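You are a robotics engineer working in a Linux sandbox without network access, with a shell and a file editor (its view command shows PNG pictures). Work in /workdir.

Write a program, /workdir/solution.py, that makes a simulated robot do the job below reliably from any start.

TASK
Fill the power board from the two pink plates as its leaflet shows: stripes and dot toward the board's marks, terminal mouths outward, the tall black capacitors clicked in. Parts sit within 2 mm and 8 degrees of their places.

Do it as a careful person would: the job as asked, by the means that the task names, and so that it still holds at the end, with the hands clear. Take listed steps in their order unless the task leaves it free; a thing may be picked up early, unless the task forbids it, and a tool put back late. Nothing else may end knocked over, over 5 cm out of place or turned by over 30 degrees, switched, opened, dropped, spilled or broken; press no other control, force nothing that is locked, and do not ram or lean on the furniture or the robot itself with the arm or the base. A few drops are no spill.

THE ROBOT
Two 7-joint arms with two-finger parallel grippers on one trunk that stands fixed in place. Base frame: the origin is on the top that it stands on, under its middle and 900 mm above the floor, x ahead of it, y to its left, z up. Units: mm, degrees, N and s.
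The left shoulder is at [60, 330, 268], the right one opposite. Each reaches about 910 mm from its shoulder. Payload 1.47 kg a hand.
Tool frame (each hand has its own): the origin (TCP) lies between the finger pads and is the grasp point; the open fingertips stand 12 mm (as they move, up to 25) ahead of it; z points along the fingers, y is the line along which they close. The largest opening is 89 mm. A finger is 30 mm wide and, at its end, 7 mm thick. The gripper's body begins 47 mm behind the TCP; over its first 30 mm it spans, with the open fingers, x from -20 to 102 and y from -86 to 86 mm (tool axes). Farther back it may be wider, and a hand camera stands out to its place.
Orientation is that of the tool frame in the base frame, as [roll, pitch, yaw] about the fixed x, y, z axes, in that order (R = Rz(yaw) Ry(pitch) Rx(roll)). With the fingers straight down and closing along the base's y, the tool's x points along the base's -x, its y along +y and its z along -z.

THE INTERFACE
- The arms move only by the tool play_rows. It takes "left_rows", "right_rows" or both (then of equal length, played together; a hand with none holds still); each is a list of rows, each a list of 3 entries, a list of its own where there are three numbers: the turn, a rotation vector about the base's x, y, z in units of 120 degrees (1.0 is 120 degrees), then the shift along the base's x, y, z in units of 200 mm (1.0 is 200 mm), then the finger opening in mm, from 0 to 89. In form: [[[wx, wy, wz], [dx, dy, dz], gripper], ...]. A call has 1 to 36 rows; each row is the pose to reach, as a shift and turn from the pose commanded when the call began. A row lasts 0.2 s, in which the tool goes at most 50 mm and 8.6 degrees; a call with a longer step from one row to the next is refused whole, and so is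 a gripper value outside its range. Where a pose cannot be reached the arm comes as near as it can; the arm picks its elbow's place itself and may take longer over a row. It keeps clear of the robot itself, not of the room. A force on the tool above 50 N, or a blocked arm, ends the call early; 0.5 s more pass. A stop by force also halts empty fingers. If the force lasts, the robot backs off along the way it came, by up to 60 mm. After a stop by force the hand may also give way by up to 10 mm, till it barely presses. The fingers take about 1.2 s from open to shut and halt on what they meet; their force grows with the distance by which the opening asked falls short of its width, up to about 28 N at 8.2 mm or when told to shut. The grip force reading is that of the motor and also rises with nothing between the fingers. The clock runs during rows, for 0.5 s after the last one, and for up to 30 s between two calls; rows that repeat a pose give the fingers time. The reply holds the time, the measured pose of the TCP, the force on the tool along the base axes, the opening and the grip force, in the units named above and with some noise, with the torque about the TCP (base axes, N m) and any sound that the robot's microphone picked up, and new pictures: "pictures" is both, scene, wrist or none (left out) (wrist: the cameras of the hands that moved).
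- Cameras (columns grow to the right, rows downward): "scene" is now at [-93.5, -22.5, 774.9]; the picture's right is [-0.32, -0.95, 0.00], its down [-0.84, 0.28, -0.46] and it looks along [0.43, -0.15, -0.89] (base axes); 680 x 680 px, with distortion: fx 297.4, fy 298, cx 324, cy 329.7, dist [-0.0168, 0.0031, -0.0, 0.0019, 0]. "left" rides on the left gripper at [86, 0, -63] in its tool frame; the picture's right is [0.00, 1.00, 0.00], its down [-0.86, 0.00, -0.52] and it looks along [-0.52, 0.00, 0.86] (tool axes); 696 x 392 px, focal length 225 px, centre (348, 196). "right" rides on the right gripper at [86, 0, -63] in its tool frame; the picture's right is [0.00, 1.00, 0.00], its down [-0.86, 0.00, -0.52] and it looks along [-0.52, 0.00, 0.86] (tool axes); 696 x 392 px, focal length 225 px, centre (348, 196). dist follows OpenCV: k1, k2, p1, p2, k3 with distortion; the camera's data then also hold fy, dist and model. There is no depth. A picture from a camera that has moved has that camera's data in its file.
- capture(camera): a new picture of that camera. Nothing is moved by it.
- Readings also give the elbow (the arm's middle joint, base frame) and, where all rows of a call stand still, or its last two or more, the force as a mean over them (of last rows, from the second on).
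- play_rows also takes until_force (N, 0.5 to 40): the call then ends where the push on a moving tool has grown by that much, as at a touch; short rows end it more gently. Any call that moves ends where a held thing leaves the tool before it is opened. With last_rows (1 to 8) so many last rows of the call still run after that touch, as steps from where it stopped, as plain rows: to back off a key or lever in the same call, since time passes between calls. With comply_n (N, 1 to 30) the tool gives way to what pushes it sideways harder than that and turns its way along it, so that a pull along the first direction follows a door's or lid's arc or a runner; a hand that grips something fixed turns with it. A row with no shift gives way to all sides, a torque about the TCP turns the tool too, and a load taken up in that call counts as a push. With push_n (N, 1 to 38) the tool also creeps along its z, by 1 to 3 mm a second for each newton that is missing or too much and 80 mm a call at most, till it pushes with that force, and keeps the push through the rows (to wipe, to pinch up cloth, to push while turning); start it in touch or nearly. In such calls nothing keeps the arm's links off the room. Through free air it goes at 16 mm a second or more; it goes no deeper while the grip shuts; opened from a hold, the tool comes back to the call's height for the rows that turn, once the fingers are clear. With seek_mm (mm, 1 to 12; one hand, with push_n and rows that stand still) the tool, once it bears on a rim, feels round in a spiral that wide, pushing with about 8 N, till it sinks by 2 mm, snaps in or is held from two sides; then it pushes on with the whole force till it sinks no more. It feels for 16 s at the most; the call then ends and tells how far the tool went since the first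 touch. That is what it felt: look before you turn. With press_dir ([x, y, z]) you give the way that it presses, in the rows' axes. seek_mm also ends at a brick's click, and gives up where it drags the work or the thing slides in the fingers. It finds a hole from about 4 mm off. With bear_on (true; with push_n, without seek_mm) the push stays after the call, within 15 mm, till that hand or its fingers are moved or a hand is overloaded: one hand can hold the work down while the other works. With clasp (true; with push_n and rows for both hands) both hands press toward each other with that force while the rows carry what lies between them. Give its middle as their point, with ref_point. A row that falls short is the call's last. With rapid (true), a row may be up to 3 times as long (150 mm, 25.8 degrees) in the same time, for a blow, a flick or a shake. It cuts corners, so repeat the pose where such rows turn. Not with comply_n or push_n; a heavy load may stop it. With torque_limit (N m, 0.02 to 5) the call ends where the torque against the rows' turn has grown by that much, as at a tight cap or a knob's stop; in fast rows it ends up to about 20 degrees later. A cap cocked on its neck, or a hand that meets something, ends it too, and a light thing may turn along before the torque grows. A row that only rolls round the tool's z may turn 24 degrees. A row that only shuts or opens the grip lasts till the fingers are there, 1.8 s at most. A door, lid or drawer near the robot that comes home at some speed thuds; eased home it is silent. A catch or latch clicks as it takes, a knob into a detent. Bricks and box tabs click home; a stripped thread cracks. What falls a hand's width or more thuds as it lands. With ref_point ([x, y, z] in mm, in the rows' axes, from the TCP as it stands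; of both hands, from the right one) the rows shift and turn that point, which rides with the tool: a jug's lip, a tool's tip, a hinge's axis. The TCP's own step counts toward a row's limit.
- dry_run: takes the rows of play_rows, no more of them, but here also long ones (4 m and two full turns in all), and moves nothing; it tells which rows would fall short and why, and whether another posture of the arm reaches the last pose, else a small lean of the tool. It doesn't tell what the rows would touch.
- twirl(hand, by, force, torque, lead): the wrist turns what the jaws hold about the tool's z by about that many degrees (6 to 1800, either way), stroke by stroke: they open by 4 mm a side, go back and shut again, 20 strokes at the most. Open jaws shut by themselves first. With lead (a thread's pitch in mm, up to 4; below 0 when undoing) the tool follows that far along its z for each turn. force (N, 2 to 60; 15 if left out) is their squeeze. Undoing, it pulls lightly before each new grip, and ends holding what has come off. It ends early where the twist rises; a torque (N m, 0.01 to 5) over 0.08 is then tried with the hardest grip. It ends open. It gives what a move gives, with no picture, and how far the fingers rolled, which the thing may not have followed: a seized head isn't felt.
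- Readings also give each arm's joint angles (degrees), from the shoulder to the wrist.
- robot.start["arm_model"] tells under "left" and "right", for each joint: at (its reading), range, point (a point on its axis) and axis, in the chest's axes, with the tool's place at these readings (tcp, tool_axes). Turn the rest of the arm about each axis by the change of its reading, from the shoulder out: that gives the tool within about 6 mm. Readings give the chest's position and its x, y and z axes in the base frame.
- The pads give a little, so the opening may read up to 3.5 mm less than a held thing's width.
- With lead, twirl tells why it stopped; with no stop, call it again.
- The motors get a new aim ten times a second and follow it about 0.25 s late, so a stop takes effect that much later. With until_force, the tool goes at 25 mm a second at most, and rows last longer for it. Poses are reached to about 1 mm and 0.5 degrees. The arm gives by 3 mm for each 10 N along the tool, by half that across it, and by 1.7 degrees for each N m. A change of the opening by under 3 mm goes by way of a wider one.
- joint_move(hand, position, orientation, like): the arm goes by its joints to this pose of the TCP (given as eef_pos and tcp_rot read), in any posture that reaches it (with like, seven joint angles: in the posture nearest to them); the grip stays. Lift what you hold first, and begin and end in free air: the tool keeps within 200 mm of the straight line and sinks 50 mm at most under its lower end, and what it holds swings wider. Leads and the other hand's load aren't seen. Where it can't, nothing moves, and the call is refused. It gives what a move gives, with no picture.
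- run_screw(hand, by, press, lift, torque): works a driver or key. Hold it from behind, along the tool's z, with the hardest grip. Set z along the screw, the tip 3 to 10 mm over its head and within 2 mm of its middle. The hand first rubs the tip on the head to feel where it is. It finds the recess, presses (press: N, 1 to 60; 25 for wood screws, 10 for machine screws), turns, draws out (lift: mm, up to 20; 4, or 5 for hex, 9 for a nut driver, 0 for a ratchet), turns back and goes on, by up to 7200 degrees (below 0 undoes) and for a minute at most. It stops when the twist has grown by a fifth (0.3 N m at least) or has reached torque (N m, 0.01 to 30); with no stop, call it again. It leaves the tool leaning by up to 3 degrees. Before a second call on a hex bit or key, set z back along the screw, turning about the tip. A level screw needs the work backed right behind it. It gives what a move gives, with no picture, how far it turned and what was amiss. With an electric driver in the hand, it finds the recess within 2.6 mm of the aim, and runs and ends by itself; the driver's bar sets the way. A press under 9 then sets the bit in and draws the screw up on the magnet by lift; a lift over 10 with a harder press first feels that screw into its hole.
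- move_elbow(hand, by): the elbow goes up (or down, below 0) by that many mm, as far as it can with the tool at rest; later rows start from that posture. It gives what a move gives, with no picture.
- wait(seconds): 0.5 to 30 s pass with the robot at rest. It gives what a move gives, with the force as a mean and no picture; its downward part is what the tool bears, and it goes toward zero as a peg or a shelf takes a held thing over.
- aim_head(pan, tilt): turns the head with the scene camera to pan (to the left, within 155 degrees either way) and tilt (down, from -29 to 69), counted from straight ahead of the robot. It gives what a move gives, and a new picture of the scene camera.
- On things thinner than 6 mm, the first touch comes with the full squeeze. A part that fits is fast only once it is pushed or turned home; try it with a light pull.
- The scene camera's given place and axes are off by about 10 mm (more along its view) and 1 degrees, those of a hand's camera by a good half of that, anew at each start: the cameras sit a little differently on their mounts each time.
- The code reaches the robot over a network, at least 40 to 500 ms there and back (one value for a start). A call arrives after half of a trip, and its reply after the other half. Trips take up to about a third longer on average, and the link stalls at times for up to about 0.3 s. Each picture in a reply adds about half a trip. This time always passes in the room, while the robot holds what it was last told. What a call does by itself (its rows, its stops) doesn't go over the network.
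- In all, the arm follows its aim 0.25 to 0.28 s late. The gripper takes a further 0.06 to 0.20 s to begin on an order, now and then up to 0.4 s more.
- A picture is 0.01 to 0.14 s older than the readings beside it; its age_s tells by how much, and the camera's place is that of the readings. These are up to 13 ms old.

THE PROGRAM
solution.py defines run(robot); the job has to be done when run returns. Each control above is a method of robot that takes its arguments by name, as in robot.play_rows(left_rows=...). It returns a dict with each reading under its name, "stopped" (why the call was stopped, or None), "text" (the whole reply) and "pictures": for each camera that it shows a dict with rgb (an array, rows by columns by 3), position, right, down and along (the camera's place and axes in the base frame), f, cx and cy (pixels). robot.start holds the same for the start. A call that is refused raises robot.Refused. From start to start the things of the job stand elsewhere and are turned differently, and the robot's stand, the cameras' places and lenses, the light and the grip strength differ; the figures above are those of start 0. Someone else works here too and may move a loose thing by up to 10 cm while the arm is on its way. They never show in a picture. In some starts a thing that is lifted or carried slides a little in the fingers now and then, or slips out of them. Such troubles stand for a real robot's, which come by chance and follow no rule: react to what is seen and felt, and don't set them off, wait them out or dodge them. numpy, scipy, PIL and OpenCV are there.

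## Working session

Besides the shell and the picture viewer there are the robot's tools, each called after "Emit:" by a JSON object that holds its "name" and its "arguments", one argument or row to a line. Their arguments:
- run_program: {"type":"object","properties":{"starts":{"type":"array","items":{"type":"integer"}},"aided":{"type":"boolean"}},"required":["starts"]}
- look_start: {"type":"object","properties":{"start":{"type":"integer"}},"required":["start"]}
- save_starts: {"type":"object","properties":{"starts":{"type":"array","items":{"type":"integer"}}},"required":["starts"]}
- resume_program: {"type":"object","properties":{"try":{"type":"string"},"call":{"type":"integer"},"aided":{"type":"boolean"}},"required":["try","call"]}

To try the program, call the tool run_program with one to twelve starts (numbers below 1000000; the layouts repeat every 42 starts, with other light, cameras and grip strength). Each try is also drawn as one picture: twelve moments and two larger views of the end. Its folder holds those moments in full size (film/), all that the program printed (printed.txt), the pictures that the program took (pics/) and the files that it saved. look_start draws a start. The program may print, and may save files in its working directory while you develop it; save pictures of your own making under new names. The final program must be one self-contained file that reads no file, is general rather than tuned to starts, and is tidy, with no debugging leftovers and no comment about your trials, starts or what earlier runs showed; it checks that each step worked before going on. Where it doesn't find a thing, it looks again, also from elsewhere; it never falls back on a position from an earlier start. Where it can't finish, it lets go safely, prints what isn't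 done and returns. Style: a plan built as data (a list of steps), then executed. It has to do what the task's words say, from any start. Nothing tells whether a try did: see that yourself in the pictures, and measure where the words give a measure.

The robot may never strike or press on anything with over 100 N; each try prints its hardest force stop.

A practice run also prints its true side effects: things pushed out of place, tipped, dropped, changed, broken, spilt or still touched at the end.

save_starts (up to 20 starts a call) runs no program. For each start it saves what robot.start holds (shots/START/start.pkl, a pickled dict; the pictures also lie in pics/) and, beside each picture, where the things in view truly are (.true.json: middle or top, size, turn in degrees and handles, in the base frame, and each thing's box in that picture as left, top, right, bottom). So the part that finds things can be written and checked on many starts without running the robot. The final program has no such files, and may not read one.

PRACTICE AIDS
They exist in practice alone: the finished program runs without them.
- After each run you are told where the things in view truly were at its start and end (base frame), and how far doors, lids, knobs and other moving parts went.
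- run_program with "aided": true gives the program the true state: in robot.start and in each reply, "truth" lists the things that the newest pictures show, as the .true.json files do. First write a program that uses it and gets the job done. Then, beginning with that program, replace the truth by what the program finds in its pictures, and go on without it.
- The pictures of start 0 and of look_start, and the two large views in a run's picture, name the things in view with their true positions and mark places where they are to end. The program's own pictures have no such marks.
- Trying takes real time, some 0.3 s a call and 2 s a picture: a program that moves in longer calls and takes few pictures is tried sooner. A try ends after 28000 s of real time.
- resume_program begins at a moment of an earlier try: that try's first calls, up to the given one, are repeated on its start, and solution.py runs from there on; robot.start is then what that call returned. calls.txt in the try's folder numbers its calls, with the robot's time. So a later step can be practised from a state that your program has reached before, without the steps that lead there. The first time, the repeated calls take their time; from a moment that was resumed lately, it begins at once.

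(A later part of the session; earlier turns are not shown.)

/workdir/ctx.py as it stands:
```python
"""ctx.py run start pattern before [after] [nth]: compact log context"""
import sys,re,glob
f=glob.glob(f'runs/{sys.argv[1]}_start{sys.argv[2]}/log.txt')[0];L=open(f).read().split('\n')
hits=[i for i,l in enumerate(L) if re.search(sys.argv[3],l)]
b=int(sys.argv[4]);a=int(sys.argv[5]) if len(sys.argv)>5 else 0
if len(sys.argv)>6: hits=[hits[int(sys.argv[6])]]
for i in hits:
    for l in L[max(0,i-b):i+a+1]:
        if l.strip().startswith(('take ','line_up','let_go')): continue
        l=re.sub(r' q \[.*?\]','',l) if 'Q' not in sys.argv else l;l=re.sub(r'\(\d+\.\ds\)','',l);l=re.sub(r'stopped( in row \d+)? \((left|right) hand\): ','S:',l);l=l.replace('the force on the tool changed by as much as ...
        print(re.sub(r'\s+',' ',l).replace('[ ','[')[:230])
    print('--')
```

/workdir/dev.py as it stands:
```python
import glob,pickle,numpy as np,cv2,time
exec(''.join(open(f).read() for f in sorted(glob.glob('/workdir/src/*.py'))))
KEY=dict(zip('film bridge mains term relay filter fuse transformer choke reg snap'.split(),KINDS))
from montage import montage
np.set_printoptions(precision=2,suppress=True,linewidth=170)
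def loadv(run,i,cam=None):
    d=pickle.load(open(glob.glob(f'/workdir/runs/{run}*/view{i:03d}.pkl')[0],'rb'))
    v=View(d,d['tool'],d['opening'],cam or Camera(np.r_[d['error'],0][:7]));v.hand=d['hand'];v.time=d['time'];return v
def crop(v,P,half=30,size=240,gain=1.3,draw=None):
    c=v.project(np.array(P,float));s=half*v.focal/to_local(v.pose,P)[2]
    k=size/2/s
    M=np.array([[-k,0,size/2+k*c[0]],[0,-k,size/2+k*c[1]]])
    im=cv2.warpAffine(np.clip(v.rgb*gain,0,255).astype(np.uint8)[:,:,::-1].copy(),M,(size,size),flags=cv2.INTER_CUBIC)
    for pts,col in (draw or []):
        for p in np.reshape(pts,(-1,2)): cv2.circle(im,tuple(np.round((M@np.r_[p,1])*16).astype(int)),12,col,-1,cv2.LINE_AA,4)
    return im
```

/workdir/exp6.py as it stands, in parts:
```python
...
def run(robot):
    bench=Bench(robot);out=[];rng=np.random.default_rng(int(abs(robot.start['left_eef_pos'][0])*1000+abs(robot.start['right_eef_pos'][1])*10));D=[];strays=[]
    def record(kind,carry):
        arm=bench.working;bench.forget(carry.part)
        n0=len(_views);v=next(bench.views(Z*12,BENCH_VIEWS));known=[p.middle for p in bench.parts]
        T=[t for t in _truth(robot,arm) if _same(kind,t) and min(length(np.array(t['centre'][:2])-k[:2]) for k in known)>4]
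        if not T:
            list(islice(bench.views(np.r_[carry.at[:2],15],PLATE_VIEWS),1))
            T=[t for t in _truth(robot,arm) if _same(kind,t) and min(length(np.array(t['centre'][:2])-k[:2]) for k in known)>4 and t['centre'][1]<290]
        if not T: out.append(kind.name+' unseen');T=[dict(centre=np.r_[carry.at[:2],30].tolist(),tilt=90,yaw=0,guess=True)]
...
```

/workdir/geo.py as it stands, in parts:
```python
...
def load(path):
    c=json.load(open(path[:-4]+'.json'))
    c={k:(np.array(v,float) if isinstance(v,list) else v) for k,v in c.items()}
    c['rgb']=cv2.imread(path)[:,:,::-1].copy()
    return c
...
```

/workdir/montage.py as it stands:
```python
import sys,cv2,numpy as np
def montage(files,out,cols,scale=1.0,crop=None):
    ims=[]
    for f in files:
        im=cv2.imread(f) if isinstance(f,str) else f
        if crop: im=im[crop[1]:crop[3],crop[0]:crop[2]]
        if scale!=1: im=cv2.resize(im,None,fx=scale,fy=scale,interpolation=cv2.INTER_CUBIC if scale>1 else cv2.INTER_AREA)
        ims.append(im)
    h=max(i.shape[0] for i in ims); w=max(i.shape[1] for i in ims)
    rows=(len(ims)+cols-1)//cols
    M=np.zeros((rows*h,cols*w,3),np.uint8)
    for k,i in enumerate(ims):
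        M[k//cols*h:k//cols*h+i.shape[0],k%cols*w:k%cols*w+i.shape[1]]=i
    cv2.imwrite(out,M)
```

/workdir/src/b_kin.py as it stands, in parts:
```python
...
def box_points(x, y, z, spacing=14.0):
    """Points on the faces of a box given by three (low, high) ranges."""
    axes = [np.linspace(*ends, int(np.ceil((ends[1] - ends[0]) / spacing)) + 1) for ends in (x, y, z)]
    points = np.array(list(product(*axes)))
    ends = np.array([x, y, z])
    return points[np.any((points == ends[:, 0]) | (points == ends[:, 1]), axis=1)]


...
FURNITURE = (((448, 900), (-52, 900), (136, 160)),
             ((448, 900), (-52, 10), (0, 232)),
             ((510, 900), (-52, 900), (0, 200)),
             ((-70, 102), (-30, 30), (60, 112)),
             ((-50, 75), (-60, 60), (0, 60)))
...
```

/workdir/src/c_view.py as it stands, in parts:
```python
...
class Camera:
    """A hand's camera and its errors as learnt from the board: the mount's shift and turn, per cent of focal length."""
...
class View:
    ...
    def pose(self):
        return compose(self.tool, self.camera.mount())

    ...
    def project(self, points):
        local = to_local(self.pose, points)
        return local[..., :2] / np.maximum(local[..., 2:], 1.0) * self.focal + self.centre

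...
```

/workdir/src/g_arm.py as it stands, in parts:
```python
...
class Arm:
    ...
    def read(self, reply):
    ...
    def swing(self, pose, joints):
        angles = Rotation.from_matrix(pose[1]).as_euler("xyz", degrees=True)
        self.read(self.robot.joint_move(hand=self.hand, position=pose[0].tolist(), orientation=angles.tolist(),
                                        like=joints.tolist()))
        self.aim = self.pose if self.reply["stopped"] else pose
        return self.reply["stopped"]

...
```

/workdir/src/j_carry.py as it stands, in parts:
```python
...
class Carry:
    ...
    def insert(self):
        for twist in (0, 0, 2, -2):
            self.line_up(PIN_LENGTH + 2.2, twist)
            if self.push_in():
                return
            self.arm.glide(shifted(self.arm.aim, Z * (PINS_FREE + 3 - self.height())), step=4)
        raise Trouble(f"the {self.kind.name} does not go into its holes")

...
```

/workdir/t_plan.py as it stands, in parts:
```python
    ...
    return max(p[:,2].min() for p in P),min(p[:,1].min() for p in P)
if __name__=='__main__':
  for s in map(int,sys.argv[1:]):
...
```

Emit:
{"name": "run_program", "arguments": {
  "starts": [141,142,143,144,145,146,147,148],
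  "aided": true
}}

```text
start 141: the program ran to its end; ended at 801 s after 486 calls; force stops 0; side effects: none; picture: runs/016_start141/film.png
truly, at the start (base frame, mm): solder pallet middle [299.0, -204.0, 12.0], turned -88.0 degrees; potted transformer middle [429.0, 91.0, 25.0], turned -4.0 degrees; finned regulator middle [422.0, 19.0, 27.0], turned -94.0 degrees; ring choke middle [375.0, 94.0, 24.0], turned -94.0 degrees; bridge rectifier middle [371.0, 22.0, 14.0], turned -4.0 degrees; film capacitor middle [330.0, 97.0, 18.0], turned -94.0 degrees; film capacitor middle [325.0, 25.0, 18.0], turned -4.0 degrees; mains terminal middle [281.0, 62.0, 18.0], turned -94.0 degrees; filter capacitor middle [300.0, -425.0, 21.0], turned -100.0 degrees; filter capacitor middle [292.0, -472.0, 21.0], turned 80.0 degrees; filter capacitor middle [283.0, -519.0, 21.0], turned 170.0 degrees; upright fuse holder middle [191.0, -503.0, 21.0], turned -10.0 degrees; output relay middle [251.0, -426.0, 19.0], turned 80.0 degrees; output relay middle [239.0, -495.0, 19.0], turned -100.0 degrees; output terminal middle [208.0, -408.0, 18.0], turned -100.0 degrees; output terminal middle [199.0, -455.0, 18.0], turned 80.0 degrees
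truly, at the end (base frame, mm): solder pallet middle [299.0, -204.0, 12.0], turned -88.0 degrees; potted transformer middle [429.0, 90.0, 25.0], turned -3.0 degrees; finned regulator middle [423.0, 19.0, 27.0], turned -92.0 degrees; ring choke middle [336.0, -110.0, 26.0], turned -47.0 degrees; bridge rectifier middle [351.0, -56.0, 8.0], turned -43.0 degrees; film capacitor middle [108.0, -73.0, 6.0], turned 141.0 degrees; film capacitor middle [268.0, -122.0, 25.0], turned 92.0 degrees; mains terminal middle [180.0, -149.0, 7.0], turned 87.0 degrees; filter capacitor middle [251.0, -377.0, 8.0], turned 74.0 degrees; filter capacitor middle [308.0, -200.0, 28.0], turned -89.0 degrees; filter capacitor middle [397.0, -368.0, 8.0], turned -80.0 degrees; upright fuse holder middle [298.0, -217.0, 25.0], turned 106.0 degrees; output relay middle [274.0, -281.0, 26.0], turned -89.0 degrees; output relay middle [246.0, -463.0, 18.0], turned -100.0 degrees; output terminal middle [237.0, -229.0, 25.0], turned -89.0 degrees; output terminal middle [238.0, -282.0, 25.0], turned -89.0 degrees
10 drops; transformer: the left arm has no free way

start 142: the program ran to its end; ended at 963 s after 506 calls; force stops 0; side effects: none; picture: runs/016_start142/film.png
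truly, at the start (base frame, mm): solder pallet middle [315.0, -224.0, 12.0], turned -85.0 degrees; potted transformer middle [429.0, 71.0, 25.0], turned -24.0 degrees; finned regulator middle [398.0, 6.0, 27.0], turned -114.0 degrees; ring choke middle [379.0, 93.0, 24.0], turned -114.0 degrees; bridge rectifier middle [350.0, 27.0, 14.0], turned -24.0 degrees; film capacitor middle [337.0, 112.0, 18.0], turned -114.0 degrees; film capacitor middle [308.0, 46.0, 18.0], turned -24.0 degrees; mains terminal middle [280.0, 95.0, 18.0], turned -114.0 degrees; filter capacitor middle [324.0, -412.0, 21.0], turned -91.0 degrees; filter capacitor middle [323.0, -460.0, 21.0], turned 89.0 degrees; filter capacitor middle [323.0, -508.0, 21.0], turned 179.0 degrees; upright fuse holder middle [229.0, -506.0, 21.0], turned -1.0 degrees; output relay middle [276.0, -421.0, 19.0], turned 89.0 degrees; output relay middle [275.0, -491.0, 19.0], turned -91.0 degrees; output terminal middle [230.0, -410.0, 18.0], turned -91.0 degrees; output terminal middle [229.0, -458.0, 18.0], turned 89.0 degrees
truly, at the end (base frame, mm): solder pallet middle [314.0, -227.0, 12.0], turned -85.0 degrees; potted transformer middle [374.0, 203.0, 19.0], turned 17.0 degrees; finned regulator middle [465.0, -215.0, 10.0], turned 6.0 degrees; ring choke middle [358.0, 102.0, 19.0], turned -114.0 degrees; bridge rectifier middle [336.0, -136.0, 28.0], turned 22.0 degrees; film capacitor middle [283.0, -189.0, 25.0], turned 95.0 degrees; film capacitor middle [279.0, -146.0, 25.0], turned 94.0 degrees; mains terminal middle [184.0, 54.0, 12.0], turned -129.0 degrees; filter capacitor middle [302.0, -381.0, 14.0], turned 95.0 degrees; filter capacitor middle [306.0, -219.0, 26.0], turned -84.0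 degrees; filter capacitor middle [343.0, -246.0, 26.0], turned -176.0 degrees; upright fuse holder middle [298.0, -443.0, 18.0], turned 126.0 degrees; output relay middle [292.0, -305.0, 26.0], turned -85.0 degrees; output relay middle [250.0, -299.0, 25.0], turned -106.0 degrees; output terminal middle [252.0, -254.0, 25.0], turned -84.0 degrees; output terminal middle [289.0, -368.0, 10.0], turned 149.0 degrees
12 drops; filter capacitor: the board is not where it was | ring choke: the ring choke is not where it was | snap-in capacitor unseen

start 143: the program crashed; ended at 99 s after 43 calls; force stops 0; side effects: none; picture: runs/016_start143/film.png
truly, at the start (base frame, mm): solder pallet middle [329.0, -234.0, 12.0], turned -94.0 degrees; potted transformer middle [429.0, 78.0, 25.0], turned -7.0 degrees; finned regulator middle [418.0, 7.0, 27.0], turned -97.0 degrees; ring choke middle [376.0, 85.0, 24.0], turned -97.0 degrees; bridge rectifier middle [367.0, 13.0, 14.0], turned -7.0 degrees; film capacitor middle [330.0, 90.0, 18.0], turned -97.0 degrees; film capacitor middle [321.0, 19.0, 18.0], turned -7.0 degrees; mains terminal middle [280.0, 58.0, 18.0], turned -97.0 degrees; filter capacitor middle [350.0, -412.0, 21.0], turned -92.0 degrees; filter capacitor middle [346.0, -508.0, 21.0], turned 178.0 degrees; upright fuse holder middle [252.0, -505.0, 21.0], turned -2.0 degrees; output relay middle [301.0, -421.0, 19.0], turned 88.0 degrees; output relay middle [299.0, -490.0, 19.0], turned -92.0 degrees; output terminal middle [256.0, -409.0, 18.0], turned -92.0 degrees; output terminal middle [254.0, -457.0, 18.0], turned 88.0 degrees; snap-in capacitor middle [399.0, -422.0, 28.0], turned 88.0 degrees
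truly, at the end (base frame, mm): solder pallet middle [329.0, -234.0, 12.0], turned -94.0 degrees; potted transformer middle [429.0, 78.0, 25.0], turned -7.0 degrees; finned regulator middle [418.0, 7.0, 27.0], turned -97.0 degrees; ring choke middle [376.0, 85.0, 24.0], turned -97.0 degrees; bridge rectifier middle [367.0, 13.0, 14.0], turned -7.0 degrees; film capacitor middle [330.0, 90.0, 18.0], turned -97.0 degrees; film capacitor middle [321.0, 19.0, 18.0], turned -7.0 degrees; mains terminal middle [280.0, 58.0, 18.0], turned -97.0 degrees; filter capacitor middle [350.0, -412.0, 21.0], turned -92.0 degrees; filter capacitor middle [348.0, -460.0, 21.0], turned 88.0 degrees; filter capacitor middle [346.0, -508.0, 21.0], turned 178.0 degrees; upright fuse holder middle [252.0, -505.0, 21.0], turned -2.0 degrees; output relay middle [301.0, -421.0, 19.0], turned 88.0 degrees; output relay middle [299.0, -490.0, 19.0], turned -92.0 degrees; output terminal middle [256.0, -409.0, 18.0], turned -92.0 degrees; output terminal middle [254.0, -457.0, 18.0], turned 88.0 degrees
Traceback (most recent call last):
  File "solution.py", line 1774, in run
    if step.action is not set_part: step.action(bench,*step.details);continue
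                                    ~~~~~~~~~~~^^^^^^^^^^^^^^^^^^^^^
  File "solution.py", line 1485, in survey
    pose, half = plate_outline(views, self.plate_patches[side][0])
                 ~~~~~~~~~~~~~^^^^^^^^^^^^^^^^^^^^^^^^^^^^^^^^^^^^
  File "solution.py", line 1054, in plate_outline
    fits, free = np.array([view.colour_at(points, 0) for view in views]).sum(axis=0)
    ^^^^^^^^^^
TypeError: cannot unpack non-iterable numpy.float64 object

start 144: the program ran to its end; ended at 780 s after 475 calls; force stops 0; side effects: none; picture: runs/016_start144/film.png
truly, at the start (base frame, mm): solder pallet middle [272.0, -226.0, 12.0], turned -100.0 degrees; potted transformer middle [387.0, 77.0, 25.0], turned 1.0 degrees; finned regulator middle [386.0, 5.0, 27.0], turned -89.0 degrees; ring choke middle [333.0, 76.0, 24.0], turned -89.0 degrees; bridge rectifier middle [334.0, 4.0, 14.0], turned 1.0 degrees; film capacitor middle [287.0, 75.0, 18.0], turned -89.0 degrees; film capacitor middle [288.0, 3.0, 18.0], turned 1.0 degrees; mains terminal middle [242.0, 37.0, 18.0], turned -89.0 degrees; filter capacitor middle [321.0, -442.0, 21.0], turned -93.0 degrees; filter capacitor middle [319.0, -490.0, 21.0], turned 87.0 degrees; filter capacitor middle [316.0, -538.0, 21.0], turned 177.0 degrees; upright fuse holder middle [222.0, -533.0, 21.0], turned -3.0 degrees; output relay middle [273.0, -449.0, 19.0], turned 87.0 degrees; output relay middle [269.0, -519.0, 19.0], turned -93.0 degrees; output terminal middle [227.0, -437.0, 18.0], turned -93.0 degrees; output terminal middle [225.0, -485.0, 18.0], turned 87.0 degrees
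truly, at the end (base frame, mm): solder pallet middle [272.0, -225.0, 12.0], turned -100.0 degrees; potted transformer middle [452.0, -79.0, 19.0], turned -49.0 degrees; finned regulator middle [427.0, -129.0, 11.0], turned 88.0 degrees; ring choke middle [464.0, 98.0, 18.0], turned -141.0 degrees; bridge rectifier middle [287.0, -186.0, 21.0], turned -99.0 degrees; film capacitor middle [259.0, -138.0, 25.0], turned 80.0 degrees; film capacitor middle [251.0, -182.0, 25.0], turned -100.0 degrees; mains terminal middle [210.0, -207.0, 31.0], turned 85.0 degrees; filter capacitor middle [270.0, -288.0, 28.0], turned -101.0 degrees; filter capacitor middle [280.0, -223.0, 28.0], turned -101.0 degrees; filter capacitor middle [270.0, -333.0, 26.0], turned -172.0 degrees; upright fuse holder middle [238.0, -487.0, 18.0], turned -137.0 degrees; output relay middle [231.0, -296.0, 26.0], turned -100.0 degrees; output relay middle [253.0, -406.0, 15.0], turned 30.0 degrees; output terminal middle [205.0, -237.0, 25.0], turned -100.0 degrees; output terminal middle [196.0, -289.0, 25.0], turned -100.0 degrees
7 drops;

start 145: the program ran to its end; ended at 914 s after 482 calls; force stops 0; side effects: none; picture: runs/016_start145/film.png
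truly, at the start (base frame, mm): solder pallet middle [275.0, -207.0, 12.0], turned -89.0 degrees; potted transformer middle [399.0, 117.0, 25.0], turned 9.0 degrees; finned regulator middle [408.0, 46.0, 27.0], turned -81.0 degrees; ring choke middle [346.0, 108.0, 24.0], turned -81.0 degrees; bridge rectifier middle [357.0, 37.0, 14.0], turned 9.0 degrees; film capacitor middle [300.0, 101.0, 18.0], turned -81.0 degrees; film capacitor middle [312.0, 30.0, 18.0], turned 9.0 degrees; mains terminal middle [261.0, 56.0, 18.0], turned -81.0 degrees; filter capacitor middle [329.0, -442.0, 21.0], turned -92.0 degrees; filter capacitor middle [327.0, -489.0, 21.0], turned 88.0 degrees; upright fuse holder middle [231.0, -534.0, 21.0], turned -2.0 degrees; output relay middle [280.0, -450.0, 19.0], turned 88.0 degrees; output relay middle [277.0, -519.0, 19.0], turned -92.0 degrees; output terminal middle [235.0, -438.0, 18.0], turned -92.0 degrees; output terminal middle [233.0, -486.0, 18.0], turned 88.0 degrees; snap-in capacitor middle [378.0, -452.0, 28.0], turned 88.0 degrees
truly, at the end (base frame, mm): solder pallet middle [273.0, -205.0, 12.0], turned -88.0 degrees; potted transformer middle [411.0, -47.0, 19.0], turned -45.0 degrees; finned regulator middle [408.0, 44.0, 27.0], turned -79.0 degrees; ring choke middle [345.0, 108.0, 24.0], turned -82.0 degrees; bridge rectifier middle [280.0, -163.0, 21.0], turned -89.0 degrees; film capacitor middle [243.0, -122.0, 25.0], turned 93.0 degrees; film capacitor middle [230.0, -53.0, 6.0], turned 8.0 degrees; mains terminal middle [208.0, -138.0, 25.0], turned -89.0 degrees; filter capacitor middle [373.0, -482.0, 19.0], turned -118.0 degrees; filter capacitor middle [281.0, -201.0, 28.0], turned -88.0 degrees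; filter capacitor middle [282.0, -234.0, 28.0], turned -88.0 degrees; upright fuse holder middle [284.0, -299.0, 29.0], turned -87.0 degrees; output relay middle [284.0, -277.0, 25.0], turned -1.0 degrees; output relay middle [246.0, -228.0, 26.0], turned -88.0 degrees; output terminal middle [210.0, -229.0, 25.0], turned -88.0 degrees; output terminal middle [211.0, -283.0, 25.0], turned -87.0 degrees
7 drops; ring choke: there is no room for the hand at the ring choke | regulator: the left arm has no free way | snap-in capacitor unseen

start 146: the program ran to its end; ended at 873 s after 510 calls; force stops 0; side effects: none; picture: runs/016_start146/film.png
truly, at the start (base frame, mm): solder pallet middle [299.0, -210.0, 12.0], turned -87.0 degrees; potted transformer middle [365.0, 55.0, 25.0], turned -11.0 degrees; finned regulator middle [350.0, -16.0, 27.0], turned -101.0 degrees; ring choke middle [312.0, 65.0, 24.0], turned -101.0 degrees; bridge rectifier middle [299.0, -6.0, 14.0], turned -11.0 degrees; film capacitor middle [267.0, 73.0, 18.0], turned -101.0 degrees; film capacitor middle [254.0, 2.0, 18.0], turned -11.0 degrees; mains terminal middle [215.0, 44.0, 18.0], turned -101.0 degrees; filter capacitor middle [290.0, -426.0, 21.0], turned -94.0 degrees; filter capacitor middle [286.0, -474.0, 21.0], turned 86.0 degrees; filter capacitor middle [283.0, -522.0, 21.0], turned 176.0 degrees; upright fuse holder middle [189.0, -516.0, 21.0], turned -4.0 degrees; output relay middle [241.0, -433.0, 19.0], turned 86.0 degrees; output relay middle [236.0, -503.0, 19.0], turned -94.0 degrees; output terminal middle [196.0, -420.0, 18.0], turned -94.0 degrees; output terminal middle [193.0, -468.0, 18.0], turned 86.0 degrees
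truly, at the end (base frame, mm): solder pallet middle [299.0, -210.0, 12.0], turned -87.0 degrees; potted transformer middle [360.0, -132.0, 38.0], turned -85.0 degrees; finned regulator middle [350.0, -15.0, 27.0], turned -101.0 degrees; ring choke middle [238.0, 326.0, 8.0], turned -2.0 degrees; bridge rectifier middle [305.0, -168.0, 21.0], turned -87.0 degrees; film capacitor middle [241.0, 38.0, 17.0], turned -127.0 degrees; film capacitor middle [291.0, -108.0, 24.0], turned 91.0 degrees; mains terminal middle [264.0, -226.0, 31.0], turned 145.0 degrees; filter capacitor middle [310.0, -272.0, 28.0], turned -89.0 degrees; filter capacitor middle [307.0, -205.0, 28.0], turned -88.0 degrees; filter capacitor middle [214.0, -359.0, 8.0], turned 147.0 degrees; upright fuse holder middle [312.0, -304.0, 29.0], turned 91.0 degrees; output relay middle [275.0, -287.0, 26.0], turned -87.0 degrees; output relay middle [215.0, -448.0, 24.0], turned -130.0 degrees; output terminal middle [168.0, -319.0, 7.0], turned 85.0 degrees; output terminal middle [327.0, -358.0, 10.0], turned 75.0 degrees
11 drops; regulator: the regulator is not seen in the fingers | snap-in capacitor unseen

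start 147: the program crashed; ended at 103 s after 45 calls; force stops 1, the hardest at 65 N; side effects: none; picture: runs/016_start147/film.png
truly, at the start (base frame, mm): solder pallet middle [278.0, -231.0, 12.0], turned -90.0 degrees; potted transformer middle [361.0, 43.0, 25.0], turned -19.0 degrees; finned regulator middle [336.0, -24.0, 27.0], turned -109.0 degrees; ring choke middle [310.0, 61.0, 24.0], turned -109.0 degrees; bridge rectifier middle [287.0, -7.0, 14.0], turned -19.0 degrees; film capacitor middle [267.0, 76.0, 18.0], turned -109.0 degrees; film capacitor middle [243.0, 7.0, 18.0], turned -19.0 degrees; mains terminal middle [211.0, 54.0, 18.0], turned -109.0 degrees; filter capacitor middle [275.0, -415.0, 21.0], turned -93.0 degrees; filter capacitor middle [273.0, -463.0, 21.0], turned 87.0 degrees; filter capacitor middle [270.0, -511.0, 21.0], turned 177.0 degrees; upright fuse holder middle [176.0, -506.0, 21.0], turned -3.0 degrees; output relay middle [226.0, -423.0, 19.0], turned 87.0 degrees; output relay middle [223.0, -493.0, 19.0], turned -93.0 degrees; output terminal middle [181.0, -410.0, 18.0], turned -93.0 degrees; output terminal middle [179.0, -458.0, 18.0], turned 87.0 degrees
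truly, at the end (base frame, mm): solder pallet middle [278.0, -231.0, 12.0], turned -90.0 degrees; potted transformer middle [361.0, 43.0, 25.0], turned -19.0 degrees; finned regulator middle [336.0, -24.0, 27.0], turned -109.0 degrees; ring choke middle [310.0, 61.0, 24.0], turned -109.0 degrees; bridge rectifier middle [287.0, -7.0, 14.0], turned -19.0 degrees; film capacitor middle [267.0, 76.0, 18.0], turned -109.0 degrees; film capacitor middle [243.0, 7.0, 18.0], turned -19.0 degrees; mains terminal middle [211.0, 54.0, 18.0], turned -109.0 degrees; filter capacitor middle [275.0, -415.0, 21.0], turned -93.0 degrees; filter capacitor middle [273.0, -463.0, 21.0], turned 87.0 degrees; filter capacitor middle [270.0, -511.0, 21.0], turned 177.0 degrees; upright fuse holder middle [176.0, -506.0, 21.0], turned -3.0 degrees; output relay middle [226.0, -423.0, 19.0], turned 87.0 degrees; output relay middle [223.0, -493.0, 19.0], turned -93.0 degrees; output terminal middle [181.0, -410.0, 18.0], turned -93.0 degrees; output terminal middle [179.0, -458.0, 18.0], turned 87.0 degrees
Traceback (most recent call last):
  File "solution.py", line 1774, in run
    if step.action is not set_part: step.action(bench,*step.details);continue
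                                    ~~~~~~~~~~~^^^^^^^^^^^^^^^^^^^^^
  File "solution.py", line 1484, in survey
    views = list(islice(viewing, 3))
  File "solution.py", line 1441, in views
    yield arm.look_at(middle + np.r_[aim, 0], distance, heading, lean)
          ~~~~~~~~~~~^^^^^^^^^^^^^^^^^^^^^^^^^^^^^^^^^^^^^^^^^^^^^^^^^
  File "solution.py", line 1170, in look_at
    self.go_to((target - rotation @ (CAMERA_MOUNT[0] + CAMERA_MOUNT[1][:, 2] * distance), rotation))
    ~~~~~~~~~~^^^^^^^^^^^^^^^^^^^^^^^^^^^^^^^^^^^^^^^^^^^^^^^^^^^^^^^^^^^^^^^^^^^^^^^^^^^^^^^^^^^^^^
  File "solution.py", line 1161, in go_to
    self.travel(joints for joints in postures(self.hand, pose, self.joints) if course.leeway(joints) > 2)
    ~~~~~~~~~~~^^^^^^^^^^^^^^^^^^^^^^^^^^^^^^^^^^^^^^^^^^^^^^^^^^^^^^^^^^^^^^^^^^^^^^^^^^^^^^^^^^^^^^^^^^
  File "solution.py", line 1718, in g
    try: r=f(*a,**k)
           ~^^^^^^^^
  File "solution.py", line 1152, in travel
    raise Trouble(f"the {self.hand} arm was stopped on its way ({self.reply['stopped']})")
<run_path>.Trouble: the left arm was stopped on its way (stopped (left hand): the force on the tool passed its limit at 65 N (the readings are from after the stop); the commanded pose is now the measured one)

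start 148: the program ran to its end; ended at 867 s after 500 calls; force stops 0; side effects: none; picture: runs/016_start148/film.png
truly, at the start (base frame, mm): solder pallet middle [303.0, -213.0, 12.0], turned -103.0 degrees; potted transformer middle [351.0, 63.0, 25.0], turned -4.0 degrees; finned regulator middle [344.0, -8.0, 27.0], turned -94.0 degrees; ring choke middle [297.0, 67.0, 24.0], turned -94.0 degrees; bridge rectifier middle [293.0, -5.0, 14.0], turned -4.0 degrees; film capacitor middle [251.0, 70.0, 18.0], turned -94.0 degrees; film capacitor middle [247.0, -2.0, 18.0], turned -4.0 degrees; mains terminal middle [203.0, 34.0, 18.0], turned -94.0 degrees; filter capacitor middle [351.0, -428.0, 21.0], turned -89.0 degrees; upright fuse holder middle [259.0, -526.0, 21.0], turned 1.0 degrees; output relay middle [303.0, -439.0, 19.0], turned 91.0 degrees; output terminal middle [257.0, -430.0, 18.0], turned -89.0 degrees; output terminal middle [258.0, -478.0, 18.0], turned 91.0 degrees; snap-in capacitor middle [401.0, -435.0, 28.0], turned 91.0 degrees; plug charger middle [600.0, 130.0, 167.0], turned 110.0 degrees; controller unit middle [566.0, 72.0, 20.0], turned 88.0 degrees
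truly, at the end (base frame, mm): solder pallet middle [303.0, -212.0, 12.0], turned -103.0 degrees; potted transformer middle [448.0, -82.0, 19.0], turned -101.0 degrees; finned regulator middle [316.0, -280.0, 29.0], turned -1.0 degrees; ring choke middle [310.0, -64.0, 14.0], turned 158.0 degrees; bridge rectifier middle [320.0, -173.0, 21.0], turned -103.0 degrees; film capacitor middle [274.0, -136.0, 24.0], turned 10.0 degrees; film capacitor middle [284.0, -167.0, 25.0], turned 77.0 degrees; mains terminal middle [236.0, -14.0, 18.0], turned -145.0 degrees; filter capacitor middle [281.0, -284.0, 26.0], turned -64.0 degrees; filter capacitor middle [312.0, -210.0, 28.0], turned -103.0 degrees; filter capacitor middle [304.0, -242.0, 28.0], turned -102.0 degrees; upright fuse holder middle [289.0, -305.0, 29.0], turned 78.0 degrees; output relay middle [264.0, -436.0, 18.0], turned -27.0 degrees; output relay middle [270.0, -228.0, 26.0], turned -103.0 degrees; output terminal middle [249.0, -294.0, 28.0], turned 169.0 degrees; output terminal middle [223.0, -272.0, 25.0], turned -104.0 degrees
9 drops; snap-in capacitor unseen | snap-in capacitor unseen
```

```bash
cd /workdir && tail -12 runs/016_start147/log.txt | cut -c1-200; echo; tail -22 runs/016_start143/log.txt | head -14| cut -c1-160; echo; python ctx.py 016 141 '== transformer' 3 6 0 Q;  python ctx.py 016 145 '== ring' 0 9 0 Q | grep -v fit_part; python ctx.py 016 145 '== regul' 3 5 0 Q
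```

```text
    . l 92.1 [ 255.7 -289.9   96.9] q [ 77  47  -6  69   2  68 152] F [-0.7 -0.2  0.7] g 89.0 0.0  
  VIEW 11 
  spot_board [ 282.94 -238.93   17.11  -89.28] (0.5s)
    . l 95.5 [ 227.3 -179.1  105.7] q [ 93  19 -19 118  -3  39  57] F [ 0.6 -0.3  0.3] g 89.0 0.0  
  VIEW 12 
  spot_board [ 269.64 -234.93   17.17  -89.39] (0.5s)
    . l 100.1 [ 259.9 -268.1   84.7] q [  67   40    5   84   -4   56 -106] F [-0.3  0.4  0. ] g 89.0 0.1  
  VIEW 13 
  spot_board [ 284.8  -224.69   17.42  -89.31] (0.7s)
  calibrate [ 277.87 -231.24   19.      0.      0.    -89.57] 0.21 [-5.45 -7.78 -4.71 -0.86 -0.32  0.19 -0.2 ] [40, 31, 31, 40, 39] (0.0s)
    . l 102.6 [325.2 -59.9 104.4] q [  42   19    9  113   10   62 -138] F [ 1.3 -2.6  0.5] g 89.0 0.1 stopped (left hand): the force on the tool passed its limit at 65 N (the readings are from after 
!! travel Trouble the left arm was stopped on its way (stopped (left hand): the force on the tool passed its limit at 65 N (the readings are from after the stop); the commanded pose is now the measure

    . l 81.5 [ 353.6 -227.6  146.6] q [  43   49   24   61    0   82 -119] F [ 0.9 -0.1 -0.7] g 88.7 0.0  
  VIEW 9 
  spot_board [ 331.84 -228.7    20.87  -94.24] (0.7s)
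    . l 85.0 [ 362.  -160.3  100.2] q [ 41  24  17 111  -2  37 -32] F [-0.3  0.1  0.1] g 88.7 0.1  
  VIEW 10 
  spot_board [ 323.58 -231.57   20.38  -94.13] (0.5s)
    . l 90.2 [ 310.9 -290.3   96.1] q [ 72  53  -5  59   1  72 148] F [ 0.1 -0.6 -1. ] g 88.7 0.0  
  VIEW 11 
  spot_board [ 334.03 -237.45   20.63  -94.12] (0.7s)
    . l 94.0 [ 282.7 -179.   105. ] q [ 88  22 -20 114   0  39  49] F [-0.4  0.  -0.3] g 88.7 0.1  
  VIEW 12 
  spot_board [ 324.81 -238.57   20.64  -94.26] (0.7s)
    . l 99.1 [ 315.7 -267.6   84.1] q [  62   44    6   77   -5   59 -111] F [0.9 0.7 0. ] g 88.7 0.1  
  VIEW 13 

 . r 571.5 [298.1 -227.9 94.2] q [104 18 -92 142 -153 -42 42] F [0.1 -0.3 -0.3] g 88.2 0.0 
 VIEW 97 
#### drop fuse holder {'name': 'upright fuse holder', 'centre': [298.0, -217.0, 25.0], 'size': [14.0, 14.0, 32.0], 'yaw': 106.0, 'tilt': 90, 'foot_top_z': [16.0, 35.0]}
== transformer left from [429.77 90.52 12.02 0.01 0.07 -4.02] to [347.84 -125.99 18.94 0. 0. -87.48] tool [421. 91. 44. 180. 25. 176.] -> [180. 25. 93.] cost 7.0
 . r 591.4 [326. -287.8 117.1] q [43 8 -54 136 -154 -50 24] F [-0.4 -0.2 0. ] g 88.2 0.2 
 . r 593.5 [350.6 -395.1 197.8] q [-21 -2 -13 130 -155 -57 7] F [0.2 0.3 0.3] g 88.2 0.1 
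 . r 595.4 [302.9 -511. 265.1] q [-82 -13 26 124 -157 -64 -10] F [0.1 0.8 1.1] g 88.2 0.0 
 . r 597.5 [209.9 -590. 260.2] q [-147 -22 69 118 -159 -72 -26] F [0.2 1. 0. ] g 88.2 0.0 
 . l 599.0 [299.8 499.7 280.2] q [-33 -37 -2 141 -1 76 56] F [0.1 -0.1 -0. ] g 45.0 0.0 
 . l 604.6 [351.1 260. 150.3] q [-6 -46 36 170 10 36 -98] F [-0.8 -0.8 0.4] g 45.0 0.0 
--
== ring choke left from [345.81 107.46 12. 0. 0. -80.59] to [279.27 -120.84 19.15 0. 0. -88.33] tool [346. 107. 44. -180. 0. -81.] -> [180. 0. -88.] cost 0.5
 . l 707.3 [356.3 -16.5 116.2] q [148 9 -96 146 -1 18 -150] F [0. -0. -0.1] g 18.9 0.1 
 . l 709.6 [341.9 4.3 95.4] q [135 -1 -85 145 -14 25 -127] F [-0.1 -0.7 -0.6] g 18.9 0.1 
 . l 711.1 [348.6 22.1 115.9] q [112 -9 -64 144 -24 32 -106] F [-0.7 -0.6 0.4] g 18.9 0.0 
 . l 713.4 [345.8 107.2 103.7] q [51 -9 -14 149 -3 40 -40] F [-0.4 0.5 0.6] g 18.9 0.0 
 VIEW 103 
 . l 716.6 [345.2 108.4 55.6] q [51 -1 -14 151 0 30 -42] F [0.1 0.3 0.3] g 18.9 0.0 
 . l 718.0 [345.6 108. 44.8] q [51 1 -13 151 1 28 -43] F [-1.2 0.1 0.1] g 18.9 0.0 
 . l 719.9 [345.4 108.2 44.4] q [51 1 -13 151 1 27 -43] F [-0.1 0. 0.1] g 10.4 27.5 
--
 . l 773.1 [331.8 108.7 98.1] q [11 -18 35 161 0 23 -135] F [-0.3 0.1 0.3] g 88.1 0.1 
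 VIEW 111 
#### drop ring choke {'name': 'ring choke', 'centre': [345.0, 108.0, 24.0], 'size': [29.0, 18.0, 36.0], 'yaw': -82.0, 'tilt': 0, 'foot_top_z': [6.0, 42.0]}
== regulator left from [410.31 46.4 12. -0.02 0. -80.69] to [328.07 -285.49 19.15 0. 0. -88.33] tool [407. 46. 48. 180. 20. -171.] -> [-180. 20. -178.] cost 4.2
 . l 782.9 [331.7 108.7 98. ] q [11 -19 35 161 0 23 -135] F [-0. 0. -0.] g 43.2 0.2 
 . l 785.1 [406.9 45.4 108.1] q [-50 -16 94 143 -2 25 -122] F [0.8 -0.1 -1.4] g 43.2 0.0 
 VIEW 112 
 fit_part regulator share 0.95 moved [0.31 -0.43 -0. -0. -0. 0.5 ] 
 . l 788.2 [406.8 45.2 58.6] q [-70 -21 117 144 5 16 -124] F [0.9 -0.1 -0.7] g 43.2 0.1 
--
```

View /workdir/runs/016_start147/film.png

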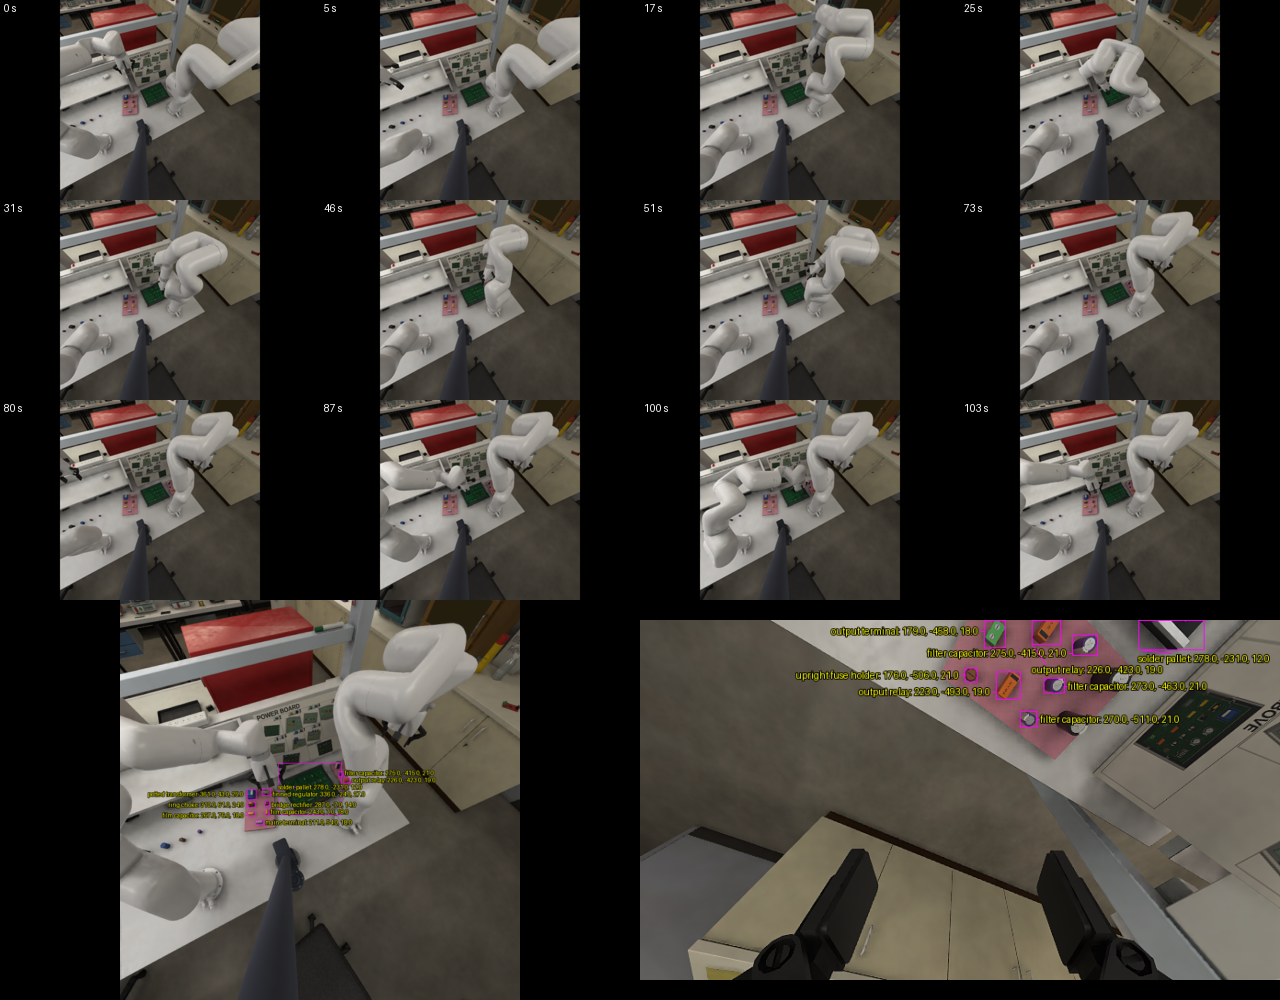

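```bash
cd /workdir && export OMP_NUM_THREADS=1 OPENBLAS_NUM_THREADS=1; tail -3 runs/016_start147/calls.txt | cut -c1-400; grep patches runs/016_start147/log.txt; cat > /tmp/a.py <<'E'
import sys;sys.path.insert(0,'/workdir')
from dev import *
import re
L=open('/workdir/runs/016_start147/calls.txt').read().strip().split('\n')[-1]
q0=np.array([67,40,5,84,-4,56,-106.])
m=re.search(r'like[^\[]*\[(.*?)\]',L)
print(m and m.group(1))
ims=[]
for i in (0,9,10,13):
    v=loadv('016_start147',i,Camera(np.array([-5.45,-7.78,-4.71,-0.86,-0.32,0.19,-0.2])) if i else Camera(loadv('016_start147',7).camera.error));im=np.clip(v.rgb*1.3,0,255).astype(np.uint8)[:,:,::-1].copy()
    for r in FURNITURE[:2]:
        P=box_points((r[0][0],r[0][0]+60),(r[1][0],min(r[1][1],200)),r[2],5)
        e=np.array([(r[0][0],r[0][0]+60),(r[1][0],min(r[1][1],200)),r[2]]);P=P[((P==e[:,0])|(P==e[:,1])).sum(1)>=2]
        for p in v.project(P): cv2.circle(im,tuple(np.round(p).astype(int).tolist()),1,(0,0,255),-1)
    ims.append(im[::-1,::-1])
montage(ims,'/workdir/v/a.png',2)
E
python /tmp/a.py
```

```text
43 100.1 s joint_move
44 100.2 s capture
45 102.6 s joint_move
  patches [[282.0, -228.0, 90.0]] (0.0s)
  patches [[253.0, -452.0, 177.0], [287.0, 31.0, 161.0]] (0.0s)
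None
```

View /workdir/v/a.png

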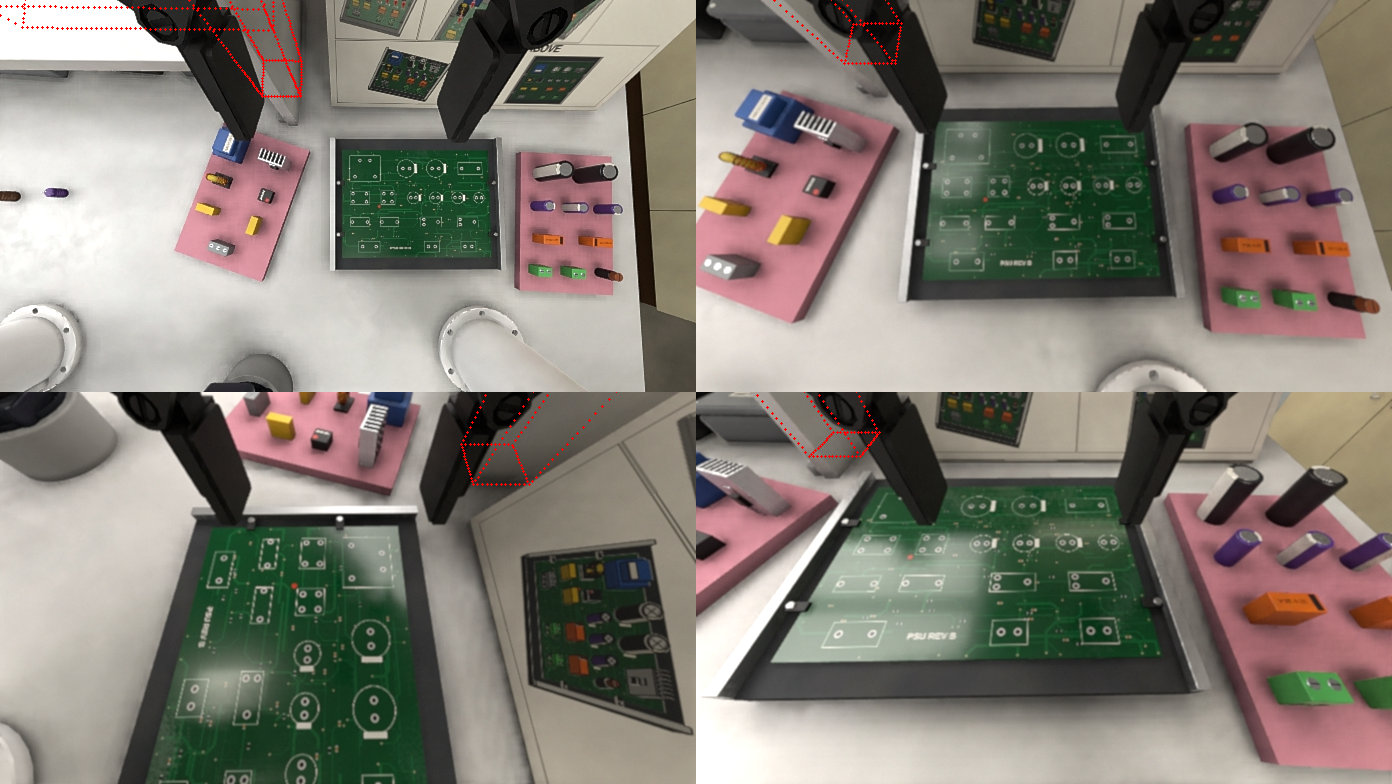

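```bash
cd /workdir && export OMP_NUM_THREADS=1 OPENBLAS_NUM_THREADS=1; cat > scn.py <<'E'
from dev import *
import json
def scene(s):
    f=glob.glob(f'/workdir/shots/{s}/pics/*scene.png')[0];d=json.load(open(f[:-4]+'.json'));return cv2.imread(f),d
def proj(d,P):
    R=np.array([d['right'],d['down'],d['along']]).T;L=(P-np.array(d['position']))@R
    q=L[...,:2]/L[...,2:];r2=(q**2).sum(-1,keepdims=True);k=d['dist']
    q=q*(1+k[0]*r2+k[1]*r2**2)
    return q*[d.get('fx',d.get('f')),d['fy']]+[d['cx'],d['cy']]
def rect_scene(s,z=0,k=4):
    im,d=scene(s);xs=np.arange(760,-240,-k);ys=np.arange(500,-800,-k)
    P=np.stack(np.broadcast_arrays(xs[:,None],ys[None,:],z),-1).astype(float);q=proj(d,P).astype(np.float32)
    o=cv2.remap(im,q[...,0],q[...,1],cv2.INTER_LINEAR)
    for x in(448,-100): cv2.line(o,(0,(760-x)//k),(999,(760-x)//k),(0,0,255),1)
    for y in(-600,0): cv2.line(o,((500-y)//k,0),((500-y)//k,999),(0,0,255),1)
    cv2.putText(o,str(s),(5,15),0,0.5,(0,255,255));return o
if __name__=='__main__':
    print(scene(0)[1].keys())
    montage([rect_scene(s) for s in (0,1,2,3,5,6,7,12,14,17,19,21,23,24,30,33,36,38,40,41)],'/workdir/v/a.png',5)
    for s in (0,14,21,33):
        st=pickle.load(open(f'/workdir/shots/{s}/start.pkl','rb'));print(s,st['left_eef_pos'],st['right_eef_pos'],st['chest position'],st['head pan, tilt'])
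E
python scn.py
```

```text
dict_keys(['position', 'right', 'down', 'along', 'f', 'cx', 'cy', 'fy', 'dist', 'model', 'age_s'])
0 [457.8, -68.5, 244.5] [68.7, -730.4, 336.9] [0.0, 0.1, 268.0] [-18.6, 62.9]
14 [390.6, -28.2, 317.1] [68.5, -730.3, 304.7] [0.0, 0.0, 267.9] [-17.4, 60.6]
21 [461.7, -32.8, 243.4] [68.4, -730.5, 293.7] [0.1, 0.2, 268.2] [-27.7, 62.5]
33 [455.0, -84.9, 264.2] [68.4, -730.4, 344.6] [0.2, 0.1, 268.1] [-16.6, 62.6]
```

View /workdir/v/a.png

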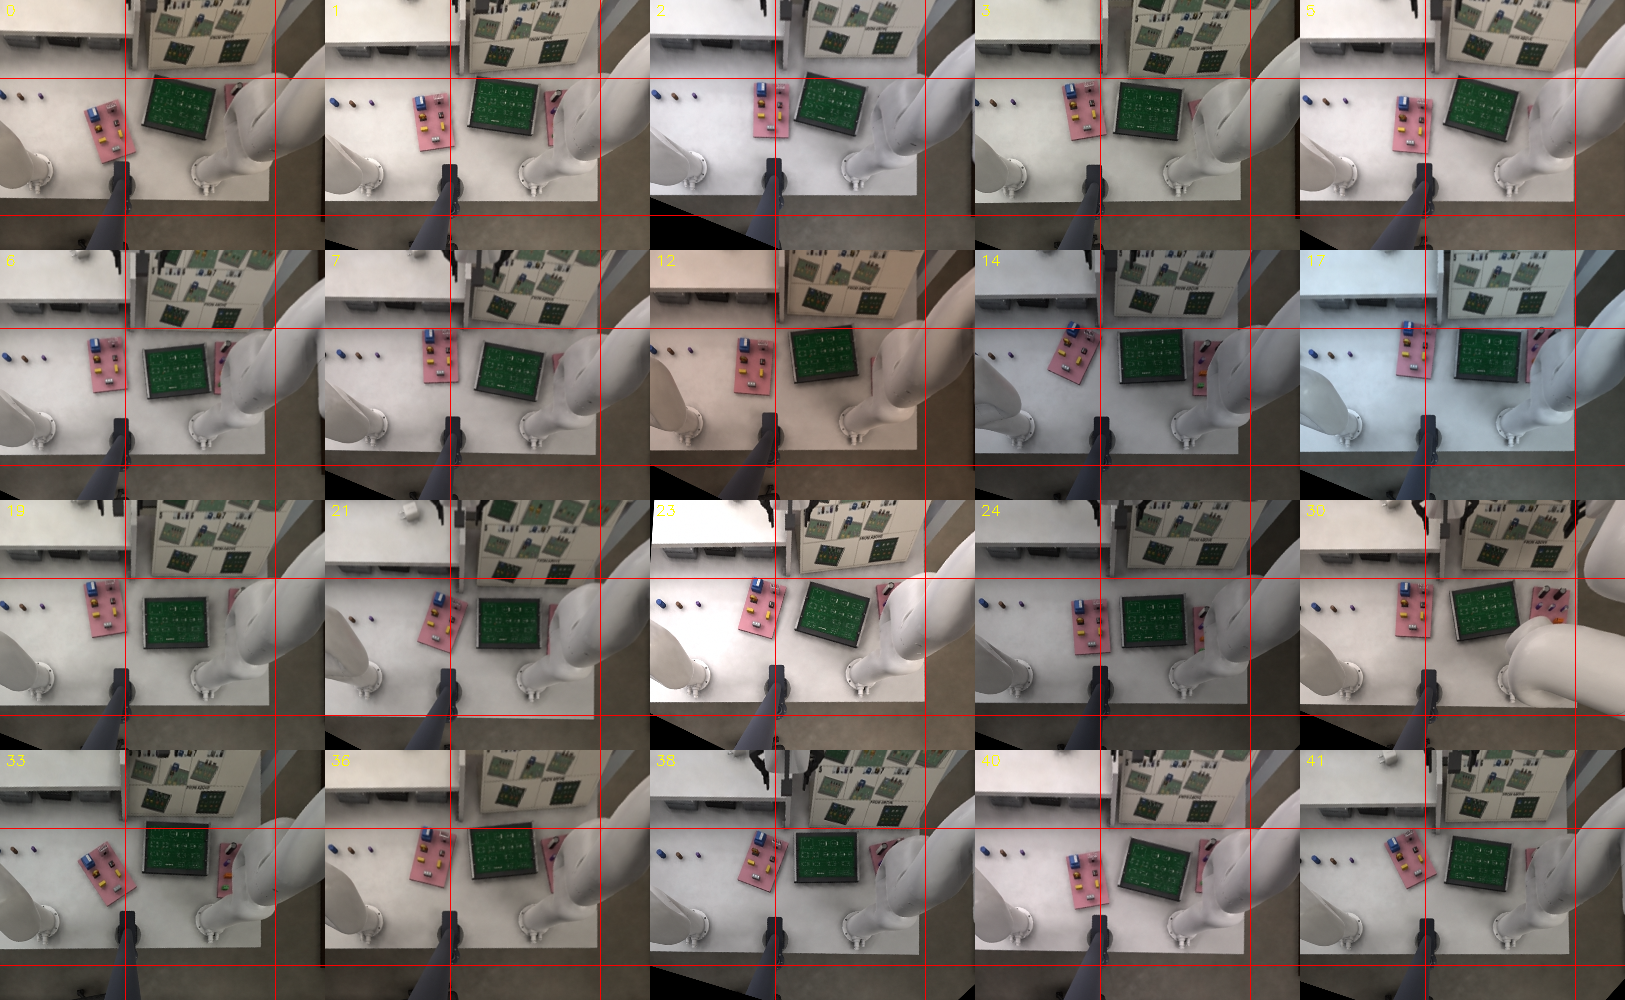

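```bash
cd /workdir && export OMP_NUM_THREADS=1 OPENBLAS_NUM_THREADS=1; cat > /tmp/a.py <<'E'
import sys;sys.path.insert(0,'/workdir')
from dev import *
ims=[]
for run in ['015_start138','015_start140']+['016_start%d'%s for s in range(141,148)]:
    v=loadv(run,0,Camera(loadv(run,7).camera.error))
    ims.append(np.clip(v.rgb*1.3,0,255).astype(np.uint8)[::-1,::-1,::-1].copy())
print(v.pose[0],v.pose[1][:,2])
montage(ims,'/workdir/v/a.png',3,0.78)
E
python /tmp/a.py
```

```text
[ 269.65 -127.89  352.87] [ 0.05 -0.   -1.  ]
```

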